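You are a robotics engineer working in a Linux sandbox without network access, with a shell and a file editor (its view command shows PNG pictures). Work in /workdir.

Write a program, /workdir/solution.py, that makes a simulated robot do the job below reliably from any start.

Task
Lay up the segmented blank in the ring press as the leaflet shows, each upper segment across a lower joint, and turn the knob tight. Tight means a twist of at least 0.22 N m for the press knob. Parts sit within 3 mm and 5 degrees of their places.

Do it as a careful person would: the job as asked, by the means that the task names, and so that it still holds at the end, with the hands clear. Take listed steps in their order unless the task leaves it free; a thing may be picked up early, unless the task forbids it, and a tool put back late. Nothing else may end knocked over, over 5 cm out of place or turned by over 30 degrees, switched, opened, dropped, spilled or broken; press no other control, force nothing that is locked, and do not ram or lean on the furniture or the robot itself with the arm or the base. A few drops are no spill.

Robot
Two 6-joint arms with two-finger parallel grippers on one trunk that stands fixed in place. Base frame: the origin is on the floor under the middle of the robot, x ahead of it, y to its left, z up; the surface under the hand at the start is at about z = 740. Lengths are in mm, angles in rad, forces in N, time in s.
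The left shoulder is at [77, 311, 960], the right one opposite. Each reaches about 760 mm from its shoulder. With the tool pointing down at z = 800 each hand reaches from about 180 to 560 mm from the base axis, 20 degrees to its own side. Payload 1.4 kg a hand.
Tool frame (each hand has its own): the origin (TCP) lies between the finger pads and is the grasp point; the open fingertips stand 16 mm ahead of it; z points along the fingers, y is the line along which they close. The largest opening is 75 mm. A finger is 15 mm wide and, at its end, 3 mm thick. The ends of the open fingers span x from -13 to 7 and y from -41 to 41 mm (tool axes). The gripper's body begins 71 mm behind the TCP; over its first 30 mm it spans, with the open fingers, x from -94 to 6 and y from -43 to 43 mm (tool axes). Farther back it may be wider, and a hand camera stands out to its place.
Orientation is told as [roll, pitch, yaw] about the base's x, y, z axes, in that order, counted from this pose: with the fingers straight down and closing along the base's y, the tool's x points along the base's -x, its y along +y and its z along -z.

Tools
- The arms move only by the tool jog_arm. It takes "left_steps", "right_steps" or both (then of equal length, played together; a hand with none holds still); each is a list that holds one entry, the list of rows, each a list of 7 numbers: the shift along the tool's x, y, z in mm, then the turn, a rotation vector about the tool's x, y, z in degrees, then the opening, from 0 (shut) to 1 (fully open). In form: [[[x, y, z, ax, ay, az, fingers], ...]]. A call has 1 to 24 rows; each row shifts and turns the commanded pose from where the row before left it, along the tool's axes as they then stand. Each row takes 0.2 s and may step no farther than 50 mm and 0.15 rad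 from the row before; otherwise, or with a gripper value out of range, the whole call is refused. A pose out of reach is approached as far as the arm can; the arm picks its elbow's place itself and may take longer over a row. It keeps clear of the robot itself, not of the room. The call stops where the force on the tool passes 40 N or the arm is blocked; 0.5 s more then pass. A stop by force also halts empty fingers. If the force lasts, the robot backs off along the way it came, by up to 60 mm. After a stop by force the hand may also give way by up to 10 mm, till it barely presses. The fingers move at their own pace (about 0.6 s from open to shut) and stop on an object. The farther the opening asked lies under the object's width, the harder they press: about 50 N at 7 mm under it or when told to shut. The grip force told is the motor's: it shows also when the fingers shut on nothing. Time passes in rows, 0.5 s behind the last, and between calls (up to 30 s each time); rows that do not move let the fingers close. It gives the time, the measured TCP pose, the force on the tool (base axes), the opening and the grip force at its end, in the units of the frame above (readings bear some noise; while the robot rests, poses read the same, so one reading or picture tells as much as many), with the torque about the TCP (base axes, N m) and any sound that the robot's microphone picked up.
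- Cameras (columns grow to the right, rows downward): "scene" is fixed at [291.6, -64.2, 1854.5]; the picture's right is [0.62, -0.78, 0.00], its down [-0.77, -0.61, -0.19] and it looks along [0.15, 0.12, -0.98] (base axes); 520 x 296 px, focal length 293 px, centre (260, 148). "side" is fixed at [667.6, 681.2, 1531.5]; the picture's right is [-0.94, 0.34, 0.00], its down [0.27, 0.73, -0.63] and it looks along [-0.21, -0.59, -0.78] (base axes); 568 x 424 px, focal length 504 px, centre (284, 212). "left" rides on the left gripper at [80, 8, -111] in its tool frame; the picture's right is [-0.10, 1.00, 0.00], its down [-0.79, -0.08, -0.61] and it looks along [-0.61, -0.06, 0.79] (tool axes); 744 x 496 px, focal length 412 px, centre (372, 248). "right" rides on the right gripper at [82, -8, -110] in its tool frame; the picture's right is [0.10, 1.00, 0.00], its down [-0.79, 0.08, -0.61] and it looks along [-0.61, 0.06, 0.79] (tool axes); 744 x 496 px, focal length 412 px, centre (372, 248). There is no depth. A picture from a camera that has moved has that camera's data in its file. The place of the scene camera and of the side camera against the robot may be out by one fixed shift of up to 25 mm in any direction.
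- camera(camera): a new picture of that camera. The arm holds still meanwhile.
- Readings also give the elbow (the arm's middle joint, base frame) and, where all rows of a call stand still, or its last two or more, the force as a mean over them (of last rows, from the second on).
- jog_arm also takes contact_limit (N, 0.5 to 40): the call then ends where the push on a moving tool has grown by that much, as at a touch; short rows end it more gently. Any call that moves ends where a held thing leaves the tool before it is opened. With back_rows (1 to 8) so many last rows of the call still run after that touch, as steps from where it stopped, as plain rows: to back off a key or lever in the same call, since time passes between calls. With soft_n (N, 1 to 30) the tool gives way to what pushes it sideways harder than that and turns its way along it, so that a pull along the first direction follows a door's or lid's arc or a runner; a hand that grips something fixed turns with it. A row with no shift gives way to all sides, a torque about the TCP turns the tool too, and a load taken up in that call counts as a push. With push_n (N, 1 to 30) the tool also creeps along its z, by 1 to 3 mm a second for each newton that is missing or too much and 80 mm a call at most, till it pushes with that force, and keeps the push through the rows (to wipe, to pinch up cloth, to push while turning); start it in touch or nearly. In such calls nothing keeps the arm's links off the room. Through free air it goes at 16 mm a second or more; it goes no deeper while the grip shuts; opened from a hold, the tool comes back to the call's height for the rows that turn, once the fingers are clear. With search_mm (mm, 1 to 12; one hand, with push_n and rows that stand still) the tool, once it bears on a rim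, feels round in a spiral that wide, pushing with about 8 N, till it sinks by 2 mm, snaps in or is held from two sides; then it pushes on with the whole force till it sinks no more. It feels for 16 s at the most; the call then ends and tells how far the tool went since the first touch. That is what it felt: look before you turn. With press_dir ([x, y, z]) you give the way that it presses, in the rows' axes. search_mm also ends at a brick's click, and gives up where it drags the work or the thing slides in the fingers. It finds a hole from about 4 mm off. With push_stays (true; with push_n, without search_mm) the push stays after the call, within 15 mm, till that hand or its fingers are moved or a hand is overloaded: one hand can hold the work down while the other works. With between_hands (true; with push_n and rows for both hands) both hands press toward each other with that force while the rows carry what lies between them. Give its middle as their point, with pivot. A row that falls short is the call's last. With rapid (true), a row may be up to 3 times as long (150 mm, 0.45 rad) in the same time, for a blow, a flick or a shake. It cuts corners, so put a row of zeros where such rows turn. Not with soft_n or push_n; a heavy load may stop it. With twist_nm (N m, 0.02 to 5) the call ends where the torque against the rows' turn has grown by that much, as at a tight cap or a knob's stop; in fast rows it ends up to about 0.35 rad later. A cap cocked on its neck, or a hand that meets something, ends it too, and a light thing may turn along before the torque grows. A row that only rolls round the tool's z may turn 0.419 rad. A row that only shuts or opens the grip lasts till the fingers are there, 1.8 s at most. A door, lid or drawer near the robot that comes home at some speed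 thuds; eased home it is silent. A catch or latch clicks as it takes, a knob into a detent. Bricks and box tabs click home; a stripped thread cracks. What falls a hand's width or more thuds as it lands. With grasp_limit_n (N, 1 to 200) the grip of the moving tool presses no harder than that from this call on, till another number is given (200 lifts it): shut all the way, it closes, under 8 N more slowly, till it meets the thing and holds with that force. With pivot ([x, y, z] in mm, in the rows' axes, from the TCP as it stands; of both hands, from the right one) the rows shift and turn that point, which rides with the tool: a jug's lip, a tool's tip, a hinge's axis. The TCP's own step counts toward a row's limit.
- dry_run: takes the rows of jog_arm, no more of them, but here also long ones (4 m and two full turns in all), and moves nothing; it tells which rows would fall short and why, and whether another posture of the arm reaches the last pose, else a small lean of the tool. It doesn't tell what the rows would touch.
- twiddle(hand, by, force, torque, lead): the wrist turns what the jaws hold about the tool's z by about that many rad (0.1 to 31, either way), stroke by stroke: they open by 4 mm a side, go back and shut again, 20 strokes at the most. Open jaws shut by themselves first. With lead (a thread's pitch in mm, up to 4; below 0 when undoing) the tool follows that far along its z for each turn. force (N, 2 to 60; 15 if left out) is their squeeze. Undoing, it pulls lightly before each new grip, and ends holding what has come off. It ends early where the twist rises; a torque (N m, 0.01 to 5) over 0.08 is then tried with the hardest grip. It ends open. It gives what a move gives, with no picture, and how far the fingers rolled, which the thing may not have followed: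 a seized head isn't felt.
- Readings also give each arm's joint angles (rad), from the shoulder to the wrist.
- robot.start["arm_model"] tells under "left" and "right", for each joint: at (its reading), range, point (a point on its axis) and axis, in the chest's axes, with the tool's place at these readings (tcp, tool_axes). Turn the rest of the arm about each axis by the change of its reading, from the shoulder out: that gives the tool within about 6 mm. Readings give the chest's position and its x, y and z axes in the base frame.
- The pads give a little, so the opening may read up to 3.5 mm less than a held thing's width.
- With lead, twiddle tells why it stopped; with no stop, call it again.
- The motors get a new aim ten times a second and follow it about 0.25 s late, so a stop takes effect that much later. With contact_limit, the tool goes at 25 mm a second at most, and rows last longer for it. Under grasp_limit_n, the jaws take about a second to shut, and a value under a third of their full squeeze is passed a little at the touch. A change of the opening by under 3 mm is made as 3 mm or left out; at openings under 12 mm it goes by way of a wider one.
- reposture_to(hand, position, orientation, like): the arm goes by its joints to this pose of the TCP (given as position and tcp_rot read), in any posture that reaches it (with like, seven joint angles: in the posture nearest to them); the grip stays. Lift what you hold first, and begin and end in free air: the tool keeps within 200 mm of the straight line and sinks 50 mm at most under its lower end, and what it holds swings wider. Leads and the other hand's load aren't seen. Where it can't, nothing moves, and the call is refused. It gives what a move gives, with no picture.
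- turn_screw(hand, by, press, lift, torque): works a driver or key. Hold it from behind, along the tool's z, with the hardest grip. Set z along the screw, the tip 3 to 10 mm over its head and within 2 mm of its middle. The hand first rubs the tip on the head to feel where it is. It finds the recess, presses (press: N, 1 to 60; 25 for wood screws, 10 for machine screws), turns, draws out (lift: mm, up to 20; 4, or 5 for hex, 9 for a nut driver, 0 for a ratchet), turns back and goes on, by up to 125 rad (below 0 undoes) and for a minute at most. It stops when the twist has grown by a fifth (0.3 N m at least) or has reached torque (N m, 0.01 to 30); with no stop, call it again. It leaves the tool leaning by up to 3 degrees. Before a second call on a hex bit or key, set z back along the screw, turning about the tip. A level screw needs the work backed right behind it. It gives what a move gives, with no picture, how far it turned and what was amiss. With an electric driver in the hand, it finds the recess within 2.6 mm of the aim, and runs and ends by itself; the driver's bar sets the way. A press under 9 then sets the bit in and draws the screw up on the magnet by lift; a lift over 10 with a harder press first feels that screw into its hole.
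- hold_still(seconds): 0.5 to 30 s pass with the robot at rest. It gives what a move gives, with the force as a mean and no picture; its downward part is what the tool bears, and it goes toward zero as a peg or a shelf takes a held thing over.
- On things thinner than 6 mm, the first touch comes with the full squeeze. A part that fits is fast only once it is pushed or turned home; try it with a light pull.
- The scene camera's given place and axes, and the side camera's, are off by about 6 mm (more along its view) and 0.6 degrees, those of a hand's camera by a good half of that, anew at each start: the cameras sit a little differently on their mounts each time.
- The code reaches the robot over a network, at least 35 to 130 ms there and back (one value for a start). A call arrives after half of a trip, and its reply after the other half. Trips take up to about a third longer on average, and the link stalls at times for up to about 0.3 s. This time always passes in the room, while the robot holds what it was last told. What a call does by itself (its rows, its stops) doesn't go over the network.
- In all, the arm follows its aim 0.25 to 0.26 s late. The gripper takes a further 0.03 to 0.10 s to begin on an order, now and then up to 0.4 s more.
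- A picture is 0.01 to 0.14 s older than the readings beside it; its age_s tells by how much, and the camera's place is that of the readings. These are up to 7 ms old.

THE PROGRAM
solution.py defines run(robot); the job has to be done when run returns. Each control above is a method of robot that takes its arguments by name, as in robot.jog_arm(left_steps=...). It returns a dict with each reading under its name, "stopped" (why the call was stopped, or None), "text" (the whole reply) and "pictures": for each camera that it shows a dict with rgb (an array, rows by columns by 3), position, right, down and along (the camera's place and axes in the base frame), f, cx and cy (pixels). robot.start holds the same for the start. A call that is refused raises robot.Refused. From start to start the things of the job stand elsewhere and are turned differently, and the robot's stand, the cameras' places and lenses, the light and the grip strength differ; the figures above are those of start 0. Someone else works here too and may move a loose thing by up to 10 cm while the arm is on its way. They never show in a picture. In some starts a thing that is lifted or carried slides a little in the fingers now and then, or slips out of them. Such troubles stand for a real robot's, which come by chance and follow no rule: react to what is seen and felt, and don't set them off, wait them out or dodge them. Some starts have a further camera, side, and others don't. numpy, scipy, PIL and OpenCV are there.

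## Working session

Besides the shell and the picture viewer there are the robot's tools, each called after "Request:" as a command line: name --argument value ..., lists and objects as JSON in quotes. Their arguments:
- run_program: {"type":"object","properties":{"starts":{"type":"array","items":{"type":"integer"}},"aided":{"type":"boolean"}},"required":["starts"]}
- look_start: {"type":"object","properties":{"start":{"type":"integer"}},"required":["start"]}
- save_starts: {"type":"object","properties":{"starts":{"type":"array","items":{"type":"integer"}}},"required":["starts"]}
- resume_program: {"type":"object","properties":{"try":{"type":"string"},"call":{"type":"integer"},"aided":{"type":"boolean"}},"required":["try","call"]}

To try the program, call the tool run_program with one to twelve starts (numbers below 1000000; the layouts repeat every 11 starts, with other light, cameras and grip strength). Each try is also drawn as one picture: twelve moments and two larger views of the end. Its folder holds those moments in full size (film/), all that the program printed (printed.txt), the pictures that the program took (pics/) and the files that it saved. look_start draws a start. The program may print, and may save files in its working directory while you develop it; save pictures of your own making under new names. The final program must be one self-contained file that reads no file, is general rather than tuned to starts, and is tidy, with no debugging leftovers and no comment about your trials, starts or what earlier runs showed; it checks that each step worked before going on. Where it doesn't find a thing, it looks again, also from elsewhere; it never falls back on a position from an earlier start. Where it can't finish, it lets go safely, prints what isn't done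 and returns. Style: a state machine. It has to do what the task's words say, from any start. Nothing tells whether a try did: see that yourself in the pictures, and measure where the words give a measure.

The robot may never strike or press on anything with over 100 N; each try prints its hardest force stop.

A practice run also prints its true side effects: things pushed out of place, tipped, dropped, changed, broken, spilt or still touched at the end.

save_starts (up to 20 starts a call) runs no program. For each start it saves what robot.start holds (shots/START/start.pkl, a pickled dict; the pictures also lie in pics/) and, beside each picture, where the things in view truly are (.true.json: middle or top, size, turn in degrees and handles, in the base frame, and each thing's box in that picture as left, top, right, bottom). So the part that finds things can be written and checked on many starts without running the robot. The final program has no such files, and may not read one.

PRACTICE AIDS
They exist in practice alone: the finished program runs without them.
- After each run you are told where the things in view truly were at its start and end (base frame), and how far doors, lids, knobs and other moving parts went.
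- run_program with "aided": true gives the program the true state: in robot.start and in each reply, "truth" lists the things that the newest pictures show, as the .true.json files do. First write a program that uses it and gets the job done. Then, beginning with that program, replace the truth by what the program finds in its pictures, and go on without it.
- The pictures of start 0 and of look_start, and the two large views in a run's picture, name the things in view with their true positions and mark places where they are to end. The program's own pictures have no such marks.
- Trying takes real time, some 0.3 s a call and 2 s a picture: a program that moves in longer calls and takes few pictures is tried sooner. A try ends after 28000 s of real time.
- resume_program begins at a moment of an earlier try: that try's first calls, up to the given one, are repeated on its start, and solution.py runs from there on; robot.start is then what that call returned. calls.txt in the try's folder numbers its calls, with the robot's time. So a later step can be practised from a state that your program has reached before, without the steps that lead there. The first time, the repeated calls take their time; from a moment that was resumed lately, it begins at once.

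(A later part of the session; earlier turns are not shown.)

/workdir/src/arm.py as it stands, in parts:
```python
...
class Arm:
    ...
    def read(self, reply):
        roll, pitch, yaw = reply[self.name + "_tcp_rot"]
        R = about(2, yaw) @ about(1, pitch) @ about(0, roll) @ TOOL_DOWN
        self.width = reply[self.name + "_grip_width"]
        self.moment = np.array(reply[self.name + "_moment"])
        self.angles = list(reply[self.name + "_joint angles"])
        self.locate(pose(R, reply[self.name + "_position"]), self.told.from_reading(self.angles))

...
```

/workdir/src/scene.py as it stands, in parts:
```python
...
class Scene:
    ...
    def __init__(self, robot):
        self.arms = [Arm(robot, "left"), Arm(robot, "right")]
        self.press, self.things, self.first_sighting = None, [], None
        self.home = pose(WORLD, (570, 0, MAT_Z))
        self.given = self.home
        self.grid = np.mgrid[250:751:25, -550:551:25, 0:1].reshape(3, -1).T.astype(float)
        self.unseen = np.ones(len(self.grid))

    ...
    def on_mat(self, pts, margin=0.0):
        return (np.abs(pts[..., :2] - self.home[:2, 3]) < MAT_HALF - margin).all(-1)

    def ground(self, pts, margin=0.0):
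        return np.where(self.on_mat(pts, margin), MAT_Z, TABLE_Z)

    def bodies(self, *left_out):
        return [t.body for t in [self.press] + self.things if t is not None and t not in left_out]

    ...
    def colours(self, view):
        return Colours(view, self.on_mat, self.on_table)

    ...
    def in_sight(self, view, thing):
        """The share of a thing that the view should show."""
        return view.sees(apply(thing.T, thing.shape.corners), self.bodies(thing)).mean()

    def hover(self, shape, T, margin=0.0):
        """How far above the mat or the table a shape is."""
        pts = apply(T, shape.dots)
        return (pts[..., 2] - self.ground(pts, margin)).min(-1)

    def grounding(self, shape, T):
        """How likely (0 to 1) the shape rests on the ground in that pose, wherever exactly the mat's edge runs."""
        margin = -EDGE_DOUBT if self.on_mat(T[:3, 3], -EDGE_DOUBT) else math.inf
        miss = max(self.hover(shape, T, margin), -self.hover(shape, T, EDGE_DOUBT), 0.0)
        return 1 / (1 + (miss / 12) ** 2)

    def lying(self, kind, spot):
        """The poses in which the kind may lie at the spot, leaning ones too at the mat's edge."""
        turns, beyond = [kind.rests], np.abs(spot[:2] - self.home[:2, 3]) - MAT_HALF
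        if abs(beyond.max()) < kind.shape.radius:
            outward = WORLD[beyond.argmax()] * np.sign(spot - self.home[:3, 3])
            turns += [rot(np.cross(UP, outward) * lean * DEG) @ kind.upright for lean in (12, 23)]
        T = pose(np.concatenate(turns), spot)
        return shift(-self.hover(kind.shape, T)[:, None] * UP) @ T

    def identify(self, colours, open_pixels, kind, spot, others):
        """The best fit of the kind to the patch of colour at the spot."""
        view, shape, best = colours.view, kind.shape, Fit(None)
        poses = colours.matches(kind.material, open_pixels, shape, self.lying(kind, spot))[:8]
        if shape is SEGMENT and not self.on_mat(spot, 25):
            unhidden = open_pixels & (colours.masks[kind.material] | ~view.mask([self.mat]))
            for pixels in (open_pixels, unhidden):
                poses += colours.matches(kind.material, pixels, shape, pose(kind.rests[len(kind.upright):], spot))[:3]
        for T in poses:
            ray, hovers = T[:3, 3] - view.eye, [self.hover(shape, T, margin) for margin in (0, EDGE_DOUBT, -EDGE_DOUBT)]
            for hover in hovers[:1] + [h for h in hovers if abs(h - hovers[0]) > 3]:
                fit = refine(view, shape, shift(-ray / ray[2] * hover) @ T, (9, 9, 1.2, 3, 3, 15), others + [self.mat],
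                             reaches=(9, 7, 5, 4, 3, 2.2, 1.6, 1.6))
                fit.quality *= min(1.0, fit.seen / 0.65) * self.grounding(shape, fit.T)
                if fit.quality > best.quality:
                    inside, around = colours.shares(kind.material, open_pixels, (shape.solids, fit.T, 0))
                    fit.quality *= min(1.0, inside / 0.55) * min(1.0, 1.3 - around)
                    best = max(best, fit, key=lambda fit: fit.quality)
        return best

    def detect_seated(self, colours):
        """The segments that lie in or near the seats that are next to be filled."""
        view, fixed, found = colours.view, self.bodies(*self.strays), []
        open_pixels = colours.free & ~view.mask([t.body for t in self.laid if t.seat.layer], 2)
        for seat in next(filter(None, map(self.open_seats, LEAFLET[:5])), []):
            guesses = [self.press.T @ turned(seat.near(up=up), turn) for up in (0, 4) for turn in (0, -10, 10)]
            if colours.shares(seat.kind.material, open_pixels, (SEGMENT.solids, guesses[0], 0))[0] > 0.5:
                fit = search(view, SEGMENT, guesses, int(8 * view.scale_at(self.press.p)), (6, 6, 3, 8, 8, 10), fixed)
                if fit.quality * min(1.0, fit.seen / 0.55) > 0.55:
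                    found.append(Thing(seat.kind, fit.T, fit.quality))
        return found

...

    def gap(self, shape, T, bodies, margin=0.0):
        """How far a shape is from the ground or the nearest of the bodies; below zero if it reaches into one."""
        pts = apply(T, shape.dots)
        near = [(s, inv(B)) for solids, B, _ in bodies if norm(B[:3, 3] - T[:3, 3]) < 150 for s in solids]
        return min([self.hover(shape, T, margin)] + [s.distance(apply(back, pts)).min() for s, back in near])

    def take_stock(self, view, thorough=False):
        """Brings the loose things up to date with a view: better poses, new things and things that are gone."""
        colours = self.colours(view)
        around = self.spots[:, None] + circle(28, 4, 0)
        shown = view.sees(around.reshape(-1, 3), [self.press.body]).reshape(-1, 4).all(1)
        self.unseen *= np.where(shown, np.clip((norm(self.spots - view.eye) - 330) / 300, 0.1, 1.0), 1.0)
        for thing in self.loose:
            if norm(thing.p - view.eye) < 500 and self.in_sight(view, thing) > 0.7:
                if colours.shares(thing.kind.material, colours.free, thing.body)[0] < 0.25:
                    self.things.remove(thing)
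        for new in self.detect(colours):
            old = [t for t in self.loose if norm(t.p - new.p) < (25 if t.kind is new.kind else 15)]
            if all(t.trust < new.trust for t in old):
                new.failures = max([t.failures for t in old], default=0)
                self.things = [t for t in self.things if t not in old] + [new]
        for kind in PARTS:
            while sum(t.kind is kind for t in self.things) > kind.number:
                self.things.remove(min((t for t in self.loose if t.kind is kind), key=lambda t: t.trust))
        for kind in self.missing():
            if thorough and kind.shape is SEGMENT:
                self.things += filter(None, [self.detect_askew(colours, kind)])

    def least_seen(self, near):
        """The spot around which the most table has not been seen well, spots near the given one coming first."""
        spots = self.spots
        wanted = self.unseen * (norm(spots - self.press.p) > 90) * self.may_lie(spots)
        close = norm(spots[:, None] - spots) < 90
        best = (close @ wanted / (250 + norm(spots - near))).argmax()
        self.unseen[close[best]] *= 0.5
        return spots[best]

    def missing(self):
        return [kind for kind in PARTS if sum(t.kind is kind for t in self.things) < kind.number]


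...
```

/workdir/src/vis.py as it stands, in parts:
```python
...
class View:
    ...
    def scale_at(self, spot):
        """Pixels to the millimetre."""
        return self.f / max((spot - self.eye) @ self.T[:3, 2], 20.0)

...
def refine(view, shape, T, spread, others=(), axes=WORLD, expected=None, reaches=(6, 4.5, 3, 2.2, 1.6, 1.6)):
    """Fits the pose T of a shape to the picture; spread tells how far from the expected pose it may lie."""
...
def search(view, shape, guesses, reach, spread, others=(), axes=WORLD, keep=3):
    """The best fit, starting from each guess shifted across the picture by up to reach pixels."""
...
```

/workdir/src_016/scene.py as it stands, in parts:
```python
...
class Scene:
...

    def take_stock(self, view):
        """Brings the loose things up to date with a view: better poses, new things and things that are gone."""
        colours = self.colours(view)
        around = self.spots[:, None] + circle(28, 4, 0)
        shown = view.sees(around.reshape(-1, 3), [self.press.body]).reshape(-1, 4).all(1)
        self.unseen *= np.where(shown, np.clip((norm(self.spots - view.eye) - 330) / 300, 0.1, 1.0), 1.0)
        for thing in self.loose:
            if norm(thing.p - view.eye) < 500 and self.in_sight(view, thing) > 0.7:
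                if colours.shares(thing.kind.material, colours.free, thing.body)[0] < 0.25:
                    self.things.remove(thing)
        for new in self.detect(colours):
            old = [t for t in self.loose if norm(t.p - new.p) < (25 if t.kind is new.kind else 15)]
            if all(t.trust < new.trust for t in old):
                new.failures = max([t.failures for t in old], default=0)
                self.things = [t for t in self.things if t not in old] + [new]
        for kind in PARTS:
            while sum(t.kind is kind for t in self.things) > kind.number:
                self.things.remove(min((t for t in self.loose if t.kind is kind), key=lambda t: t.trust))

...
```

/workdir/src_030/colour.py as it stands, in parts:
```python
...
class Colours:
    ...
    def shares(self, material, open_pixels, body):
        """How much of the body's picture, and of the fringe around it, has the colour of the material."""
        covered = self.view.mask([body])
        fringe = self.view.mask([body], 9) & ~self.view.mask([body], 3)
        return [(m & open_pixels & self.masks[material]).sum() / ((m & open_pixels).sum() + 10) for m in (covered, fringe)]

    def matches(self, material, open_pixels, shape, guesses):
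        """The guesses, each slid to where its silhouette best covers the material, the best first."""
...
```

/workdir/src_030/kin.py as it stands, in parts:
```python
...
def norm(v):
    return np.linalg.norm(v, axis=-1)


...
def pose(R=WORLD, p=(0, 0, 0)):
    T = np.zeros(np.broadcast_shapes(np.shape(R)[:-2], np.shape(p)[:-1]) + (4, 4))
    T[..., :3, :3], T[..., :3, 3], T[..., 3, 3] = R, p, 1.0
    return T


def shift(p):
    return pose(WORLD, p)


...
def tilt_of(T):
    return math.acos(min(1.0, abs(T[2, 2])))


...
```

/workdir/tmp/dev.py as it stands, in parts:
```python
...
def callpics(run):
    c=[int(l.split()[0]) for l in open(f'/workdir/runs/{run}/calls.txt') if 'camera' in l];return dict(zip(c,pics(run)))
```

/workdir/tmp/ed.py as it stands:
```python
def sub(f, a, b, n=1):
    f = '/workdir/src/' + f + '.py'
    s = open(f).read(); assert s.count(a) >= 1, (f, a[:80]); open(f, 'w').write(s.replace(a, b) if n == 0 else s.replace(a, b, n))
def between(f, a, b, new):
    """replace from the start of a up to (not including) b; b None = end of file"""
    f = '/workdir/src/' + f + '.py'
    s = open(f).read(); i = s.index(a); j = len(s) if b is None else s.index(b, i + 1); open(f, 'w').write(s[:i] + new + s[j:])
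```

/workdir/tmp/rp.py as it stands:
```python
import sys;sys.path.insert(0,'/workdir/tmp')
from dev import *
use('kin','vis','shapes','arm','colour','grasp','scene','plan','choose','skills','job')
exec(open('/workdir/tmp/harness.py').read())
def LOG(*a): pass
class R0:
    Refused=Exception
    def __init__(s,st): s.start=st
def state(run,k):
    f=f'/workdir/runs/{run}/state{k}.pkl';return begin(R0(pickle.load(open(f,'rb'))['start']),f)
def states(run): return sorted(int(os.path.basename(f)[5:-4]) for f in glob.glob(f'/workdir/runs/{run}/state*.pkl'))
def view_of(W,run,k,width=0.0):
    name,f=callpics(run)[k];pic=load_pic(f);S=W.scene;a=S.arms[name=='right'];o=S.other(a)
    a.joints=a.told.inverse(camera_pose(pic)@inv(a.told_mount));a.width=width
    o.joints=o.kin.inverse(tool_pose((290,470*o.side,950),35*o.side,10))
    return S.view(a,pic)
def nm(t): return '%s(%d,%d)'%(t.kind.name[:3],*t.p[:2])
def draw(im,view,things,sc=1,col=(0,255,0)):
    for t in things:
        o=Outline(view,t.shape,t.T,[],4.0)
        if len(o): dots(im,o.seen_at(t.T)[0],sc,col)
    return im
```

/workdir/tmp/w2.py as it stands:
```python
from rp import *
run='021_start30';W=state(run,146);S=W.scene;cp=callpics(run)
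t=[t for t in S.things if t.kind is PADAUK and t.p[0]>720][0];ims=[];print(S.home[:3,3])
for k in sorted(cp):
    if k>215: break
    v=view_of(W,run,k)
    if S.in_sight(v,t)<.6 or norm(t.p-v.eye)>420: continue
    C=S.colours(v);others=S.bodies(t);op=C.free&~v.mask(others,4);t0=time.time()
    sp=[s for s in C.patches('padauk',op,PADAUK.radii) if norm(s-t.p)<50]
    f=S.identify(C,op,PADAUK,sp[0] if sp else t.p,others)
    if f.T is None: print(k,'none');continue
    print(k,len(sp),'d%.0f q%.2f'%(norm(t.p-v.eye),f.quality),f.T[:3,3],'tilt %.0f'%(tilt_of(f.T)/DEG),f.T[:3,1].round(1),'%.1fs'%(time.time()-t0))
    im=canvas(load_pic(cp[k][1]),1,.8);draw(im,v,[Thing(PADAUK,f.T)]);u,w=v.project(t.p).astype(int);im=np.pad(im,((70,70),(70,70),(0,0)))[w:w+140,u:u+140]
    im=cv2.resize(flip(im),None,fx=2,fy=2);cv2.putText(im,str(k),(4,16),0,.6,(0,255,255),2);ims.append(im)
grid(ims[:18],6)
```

```bash
cd /workdir/tmp && cat > p44.py <<'E'
from ed import *
between('scene','''    def identify(''','''    def detect_seated''','''    def identify(self, colours, open_pixels, kind, spot, others):
        """The best fit of the kind to the patch of colour at the spot."""
        view, shape, others, spread = colours.view, kind.shape, others + [self.mat], (9, 9, 1.2, 3, 3, 15)
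        poses = colours.matches(kind.material, open_pixels, shape, self.lying(kind, spot))[:8]
        fits = [refine(view, shape, self.lowered(view, shape, T), spread, others, reaches=(9, 7, 5, 4, 3, 2.2, 1.6, 1.6))
                for T in poses]
        if shape is SEGMENT and not self.on_mat(spot, 25):
            for rests in np.split(kind.rests, [len(kind.upright)]):
                guesses = [self.lowered(view, shape, T, math.inf) for T in pose(rests, spot)]
                fits.append(search(view, shape, guesses, int(16 * view.scale_at(spot)), spread, others, keep=4))
        best = Fit(None)
        for fit in fits:
            fit.quality *= min(1.0, fit.seen / 0.65) * self.grounding(shape, fit.T)
            if fit.quality > best.quality:
                inside, around = colours.shares(kind.material, open_pixels, (shape.solids, fit.T, 0))
                fit.quality *= min(1.0, inside / 0.55) * min(1.0, 1.3 - around)
                best = max(best, fit, key=lambda fit: fit.quality)
        return best

''')
sub('scene','''    def lying(self''','''    def lowered(self, view, shape, T, margin=0.0):
        """The pose moved along the line of sight till the shape touches the ground."""
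        ray = T[:3, 3] - view.eye
        return shift(-ray / ray[2] * self.hover(shape, T, margin)) @ T

    def lying(self''')
E
python3 p44.py; python3 w2.py
```

```text
[577.3 -43.8 749. ]
12 1 d402 q0.73 [745.9 -95.1 754.2] tilt 88 [ 0. -0. -1.] 0.4s
20 1 d386 q0.82 [747.3 -98.1 753.9] tilt 87 [ 0.1 -0.  -1. ] 0.4s
22 1 d348 q0.82 [745.3 -97.8 753.6] tilt 87 [ 0.1  0.  -1. ] 0.3s
28 1 d353 q0.81 [747.6 -98.1 753.9] tilt 87 [ 0.1  0.  -1. ] 0.4s
44 1 d413 q0.60 [ 742.3 -110.4  754.7] tilt 22 [-0.9 -0.   0.4] 0.3s
84 1 d312 q0.80 [745.9 -98.9 753.2] tilt 87 [ 0.  0. -1.] 0.4s
92 1 d376 q0.73 [740.9 -96.5 752.6] tilt 88 [ 0.  0. -1.] 0.3s
94 1 d377 q0.71 [738.8 -97.8 753.1] tilt 88 [ 0.  0. -1.] 0.3s
99 0 d301 q0.68 [738.4 -85.  752.7] tilt 89 [ 0.  0. -1.] 0.4s
151 1 d125 q0.49 [ 747.8 -109.8  754.6] tilt 89 [0. 0. 1.] 0.5s
154 2 d319 q0.74 [ 742.7 -102.   754. ] tilt 88 [ 0.  0. -1.] 0.3s
179 1 d372 q0.81 [747.4 -99.6 753.9] tilt 87 [ 0.1 -0.  -1. ] 0.3s
193 1 d165 q0.61 [747.8 -98.5 753.6] tilt 89 [ 0. -0. -1.] 0.4s
196 2 d271 q0.76 [ 747.5 -100.7  753.9] tilt 87 [ 0. -0. -1.] 0.4s
202 1 d151 q0.65 [749.6 -97.8 753.7] tilt 87 [ 0.1 -0.  -1. ] 0.4s
205 2 d267 q0.77 [746.1 -99.5 753.9] tilt 87 [ 0.1 -0.  -1. ] 0.3s
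212 1 d136 q0.65 [751.1 -99.1 756.3] tilt 88 [ 0.  0. -1.] 0.5s
215 1 d254 q0.75 [ 744.4 -102.8  753.4] tilt 88 [ 0. -0. -1.] 0.4s
```

```bash
cd /workdir/tmp && cat > p45.py <<'E'
from ed import *
# ---- scene
between('scene','    def grounding(','    def lowered(','''    def grounding(self, shape, T, bodies=()):
        """How likely (0 to 1) the shape rests in that pose on the ground or the bodies, wherever the mat's edge runs."""
        margin = -EDGE_DOUBT if self.on_mat(T[:3, 3], -EDGE_DOUBT) else math.inf
        miss = max(self.gap(shape, T, bodies, margin), -self.hover(shape, T, EDGE_DOUBT), 0.0)
        return 1 / (1 + (miss / 12) ** 2)

''')
sub('scene','def take_stock(self, view, thorough=False):','def take_stock(self, view):')
between('scene','''        for kind in self.missing():
            if thorough''','''    def least_seen''','''        self.maybe_askew |= set(PARTS) - set(self.missing())

''')
sub('scene','''        self.press, self.things, self.first_sighting = None, [], None
''','''        self.press, self.things, self.first_sighting = None, [], None
        self.maybe_askew = set()
''')
sub('scene','np.mgrid[250:751:25','np.mgrid[225:751:25')
sub('scene','''    def gap(self''','''    def bears_out(self, view, thing):
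        """Whether a further view speaks for a doubtful thing, or at least does not speak against it."""
        known, colours = self.bodies(), self.colours(view)
        fit = search(view, thing.shape, [thing.T], int(8 * view.scale_at(thing.p)), (6, 6, 6, 8, 8, 8), known)
        inside = colours.shares(thing.kind.material, colours.free, (thing.shape.solids, fit.T, 0))[0]
        return self.in_sight(view, thing) < 0.3 or fit.quality * min(1.0, inside / 0.5) > 0.5

    def gap(self''')
E
python3 p45.py; cat > w3.py <<'E'
from rp import *
for run,kind in (('021_start22',MAPLE),('021_start26',PADAUK),('021_start31',PADAUK),('021_start30',PADAUK)):
    cp=callpics(run);done=[];L=open(f'/workdir/runs/{run}/log.txt').read().split('\n')
    looks=[int(l[1:].split()[0]) for l in L if 'SEARCH' in l or ' NOW' in l]+[int(l[1:].split()[0]) for l in L if ' saved' in l]
    for s in states(run):
        W=state(run,s);S=W.scene
        for t in [t for t in S.loose if t.kind is kind and (not t.T[2,2]>.97 or abs(S.hover(SEGMENT,t.T))>3 or t.trust<0.5)]:
            if any(norm(t.p-p)<3 for p in done): continue
            done.append(t.p);S.things.remove(t);out=[]
            for k in sorted(set(looks)&set(cp)):
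                if not s-12<=k<=s+25: continue
                v=view_of(W,run,k,0.)
                if norm(v.eye-t.p)>360 or S.in_sight(v,t)<.3: continue
                C=S.colours(v);f=search(v,SEGMENT,[t.T],int(8*v.scale_at(t.p)),(6,6,6,8,8,8),S.bodies())
                out.append('%d:%.2f/%.2f'%(k,f.quality,C.shares(kind.material,C.free,(SEGMENT.solids,f.T,0))[0]))
            S.things.append(t);print(run[-2:],s,t.p.round(),'tilt %d tr %.2f'%(tilt_of(t.T)/DEG,t.trust),*out[:6])
E
python3 w3.py | cut -c1-150
```

```text
22 51 [758. 156. 751.] tilt 1 tr 0.32
22 51 [505. -47. 777.] tilt 24 tr 0.57 51:0.73/1.00 58:0.39/0.68
22 58 [702.  33. 768.] tilt 17 tr 0.34
22 101 [719.  30. 757.] tilt 3 tr 0.34
22 132 [724. 125. 779.] tilt 69 tr 0.46 144:0.61/0.85
22 154 [430.  54. 774.] tilt 54 tr 0.36 154:0.50/0.86 156:0.25/0.84 179:0.54/0.80
22 159 [750. 134. 761.] tilt 23 tr 0.28 169:0.46/0.71
22 179 [745. 150. 773.] tilt 60 tr 0.50 169:0.55/0.89 198:0.71/0.76
22 189 [737. 149. 778.] tilt 57 tr 0.55 198:0.69/0.76 207:0.69/0.75
22 198 [718. 141. 791.] tilt 60 tr 0.53 198:0.71/0.74
22 216 [751. 150. 768.] tilt 57 tr 0.37 207:0.68/0.75 229:0.65/0.57
22 216 [530.   0. 784.] tilt 41 tr 0.37 216:0.45/0.96 235:0.22/0.98 241:0.29/0.94
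22 229 [758. 135. 754.] tilt 89 tr 0.37 229:0.46/0.62
22 241 [ 614. -430.  755.] tilt 22 tr 0.27
22 635 [410.  -3. 762.] tilt 86 tr 0.39 635:0.65/0.99 637:0.61/0.94 648:0.62/0.99 659:0.65/0.92
22 637 [509. 343. 774.] tilt 24 tr 0.46
22 648 [409. -27. 783.] tilt 64 tr 0.38 637:0.44/0.90 648:0.55/0.93 659:0.68/0.92
22 659 [401. -24. 803.] tilt 18 tr 0.61 648:0.50/0.92 659:0.75/0.83
26 534 [482.  30. 800.] tilt 15 tr 0.66
26 611 [378. 212. 755.] tilt 87 tr 0.68 611:0.90/0.93
26 681 [507.  81. 806.] tilt 5 tr 0.41 681:0.67/0.86 688:0.22/0.21 694:0.34/0.03 703:0.25/0.10
26 688 [483.  78. 792.] tilt 37 tr 0.50 681:0.37/0.21 688:0.69/0.90 690:0.71/0.85 694:0.65/0.93 703:0.75/0.90 705:0.70/0.87
26 720 [487.  81. 779.] tilt 20 tr 0.45 720:0.82/0.96 729:0.33/0.69 740:0.65/0.95
26 729 [485.  95. 787.] tilt 36 tr 0.48 720:0.37/0.56 729:0.72/0.94 740:0.78/0.97
26 740 [483.  92. 787.] tilt 35 tr 0.60 729:0.74/0.95 740:0.78/0.98 761:0.75/0.94
26 754 [447. 105. 803.] tilt 43 tr 0.42 754:0.63/0.08 761:0.33/0.30 766:0.21/0.03 770:0.33/0.03
26 855 [479.  92. 792.] tilt 35 tr 0.44 843:0.58/0.93 855:0.67/0.88 871:0.39/0.89 875:0.21/0.73
26 871 [467. 111. 793.] tilt 0 tr 0.60 871:0.80/0.97 875:0.69/0.93 881:0.80/0.45 884:0.83/0.97 889:0.79/0.98 893:0.73/0.95
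31 942 [513.  36. 777.] tilt 16 tr 0.43 930:0.23/0.00 936:0.29/0.01 939:0.27/0.00 942:0.63/0.99 946:0.27/0.25 948:0.38/0.06
31 946 [491.  40. 779.] tilt 15 tr 0.51 936:0.54/0.23 939:0.28/0.01 942:0.30/0.58 946:0.45/0.53 959:0.28/0.59
31 948 [494.  36. 780.] tilt 87 tr 0.45 936:0.34/0.07 939:0.26/0.02 942:0.23/0.61 946:0.63/0.93 948:0.73/0.92 959:0.31/0.35
31 959 [487.  46. 787.] tilt 86 tr 0.65 959:0.82/0.66
30 48 [ 742. -110.  755.] tilt 22 tr 0.45
30 157 [ 736. -112.  757.] tilt 25 tr 0.37
30 208 [749. -98. 756.] tilt 9 tr 0.38
30 218 [ 726. -110.  761.] tilt 24 tr 0.48
30 593 [725. -94. 768.] tilt 82 tr 0.44
30 644 [732. -94. 764.] tilt 83 tr 0.38
30 650 [740. -93. 757.] tilt 23 tr 0.50
30 728 [ 296. -199.  755.] tilt 89 tr 0.77 728:0.88/0.91
30 857 [ 407. -170.  762.] tilt 86 tr 0.59 845:0.84/0.88 857:0.76/0.93 860:0.81/0.92 868:0.83/0.92 874:0.74/0.92
30 900 [ 405. -172.  762.] tilt 87 tr 0.62 900:0.79/0.94 906:0.57/0.60 915:0.76/0.92
30 909 [ 726. -135.  759.] tilt 22 tr 0.32
30 934 [ 354. -155.  754.] tilt 89 tr 0.57 934:0.69/0.90 953:0.70/0.92
30 947 [ 726. -107.  769.] tilt 75 tr 0.54 947:0.71/0.88
30 953 [ 357. -155.  755.] tilt 89 tr 0.62 953:0.70/0.92
30 971 [ 743. -100.  756.] tilt 22 tr 0.44
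30 974 [ 730. -133.  760.] tilt 13 tr 0.32 986:0.30/0.24
30 1042 [ 351. -158.  753.] tilt 89 tr 0.74 1037:0.76/0.92 1042:0.88/0.91 1050:0.79/0.91
```

```bash
cd /workdir && ls src tmp | head -150 && wc -l src/*.py
```

```text
src:
arm.py
choose.py
colour.py
devarm.py
grasp.py
job.py
kin.py
plan.py
scene.py
shapes.py
skills.py
vis.py

tmp:
D.pkl
a3.py
b1.py
b10.py
b11.py
b12.py
b13.py
b2.py
b3.py
b4.py
b5.py
b6.py
b7.py
b8.py
b9.py
bed.py
c1.py
c2.py
cal.pkl
dev.py
e1.py
e10.py
e11.py
e12.py
e13.py
e14.py
e15.py
e16.py
e17.py
e18.py
e19.py
e2.py
e3.py
e4.py
e5.py
e6.py
e7.py
e8.py
e9.py
ed.py
ed1.py
f1.py
f2.py
g1.py
harness.py
holds.py
k0.py
k1.pkl
k1.py
k10.py
k11.py
k12.py
k2.py
k3.py
k4.py
k5.py
k6.py
k7.py
k8.py
k9.py
kin_old.py
lg.sh
lm.py
lm15.py
m.png
m0.png
m1.png
m2.png
m8.png
mock.py
mont.py
o1.txt
o2.txt
off.py
off0.pkl
off1.pkl
off10.pkl
off2.pkl
off3.pkl
off4.pkl
off5.pkl
off6.pkl
off7.pkl
off8.pkl
off9.pkl
p1.py
p2.py
p21.py
p22.py
p23.py
p3.py
p40.py
p41.py
p42.py
p43.py
p44.py
p45.py
plot.py
q1.py
q2.py
q3.py
q4.py
q5.py
q6.py
q7.py
q8.py
r1.py
r18.py
r2.py
rp.py
s1.py
s2.py
scene0.pkl
scene1.pkl
scene10.pkl
scene2.pkl
scene3.pkl
scene4.pkl
scene5.pkl
scene6.pkl
scene7.pkl
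scene8.pkl
scene9.pkl
show.py
sv.py
t1.py
u1.py
u10.py
u11.py
u12.py
u13.py
u2.py
u3.py
u4.py
u5.py
   238 src/arm.py
   275 src/choose.py
    69 src/colour.py
    63 src/devarm.py
    34 src/grasp.py
   242 src/job.py
   160 src/kin.py
   123 src/plan.py
   395 src/scene.py
    98 src/shapes.py
   655 src/skills.py
   294 src/vis.py
  2646 total
```

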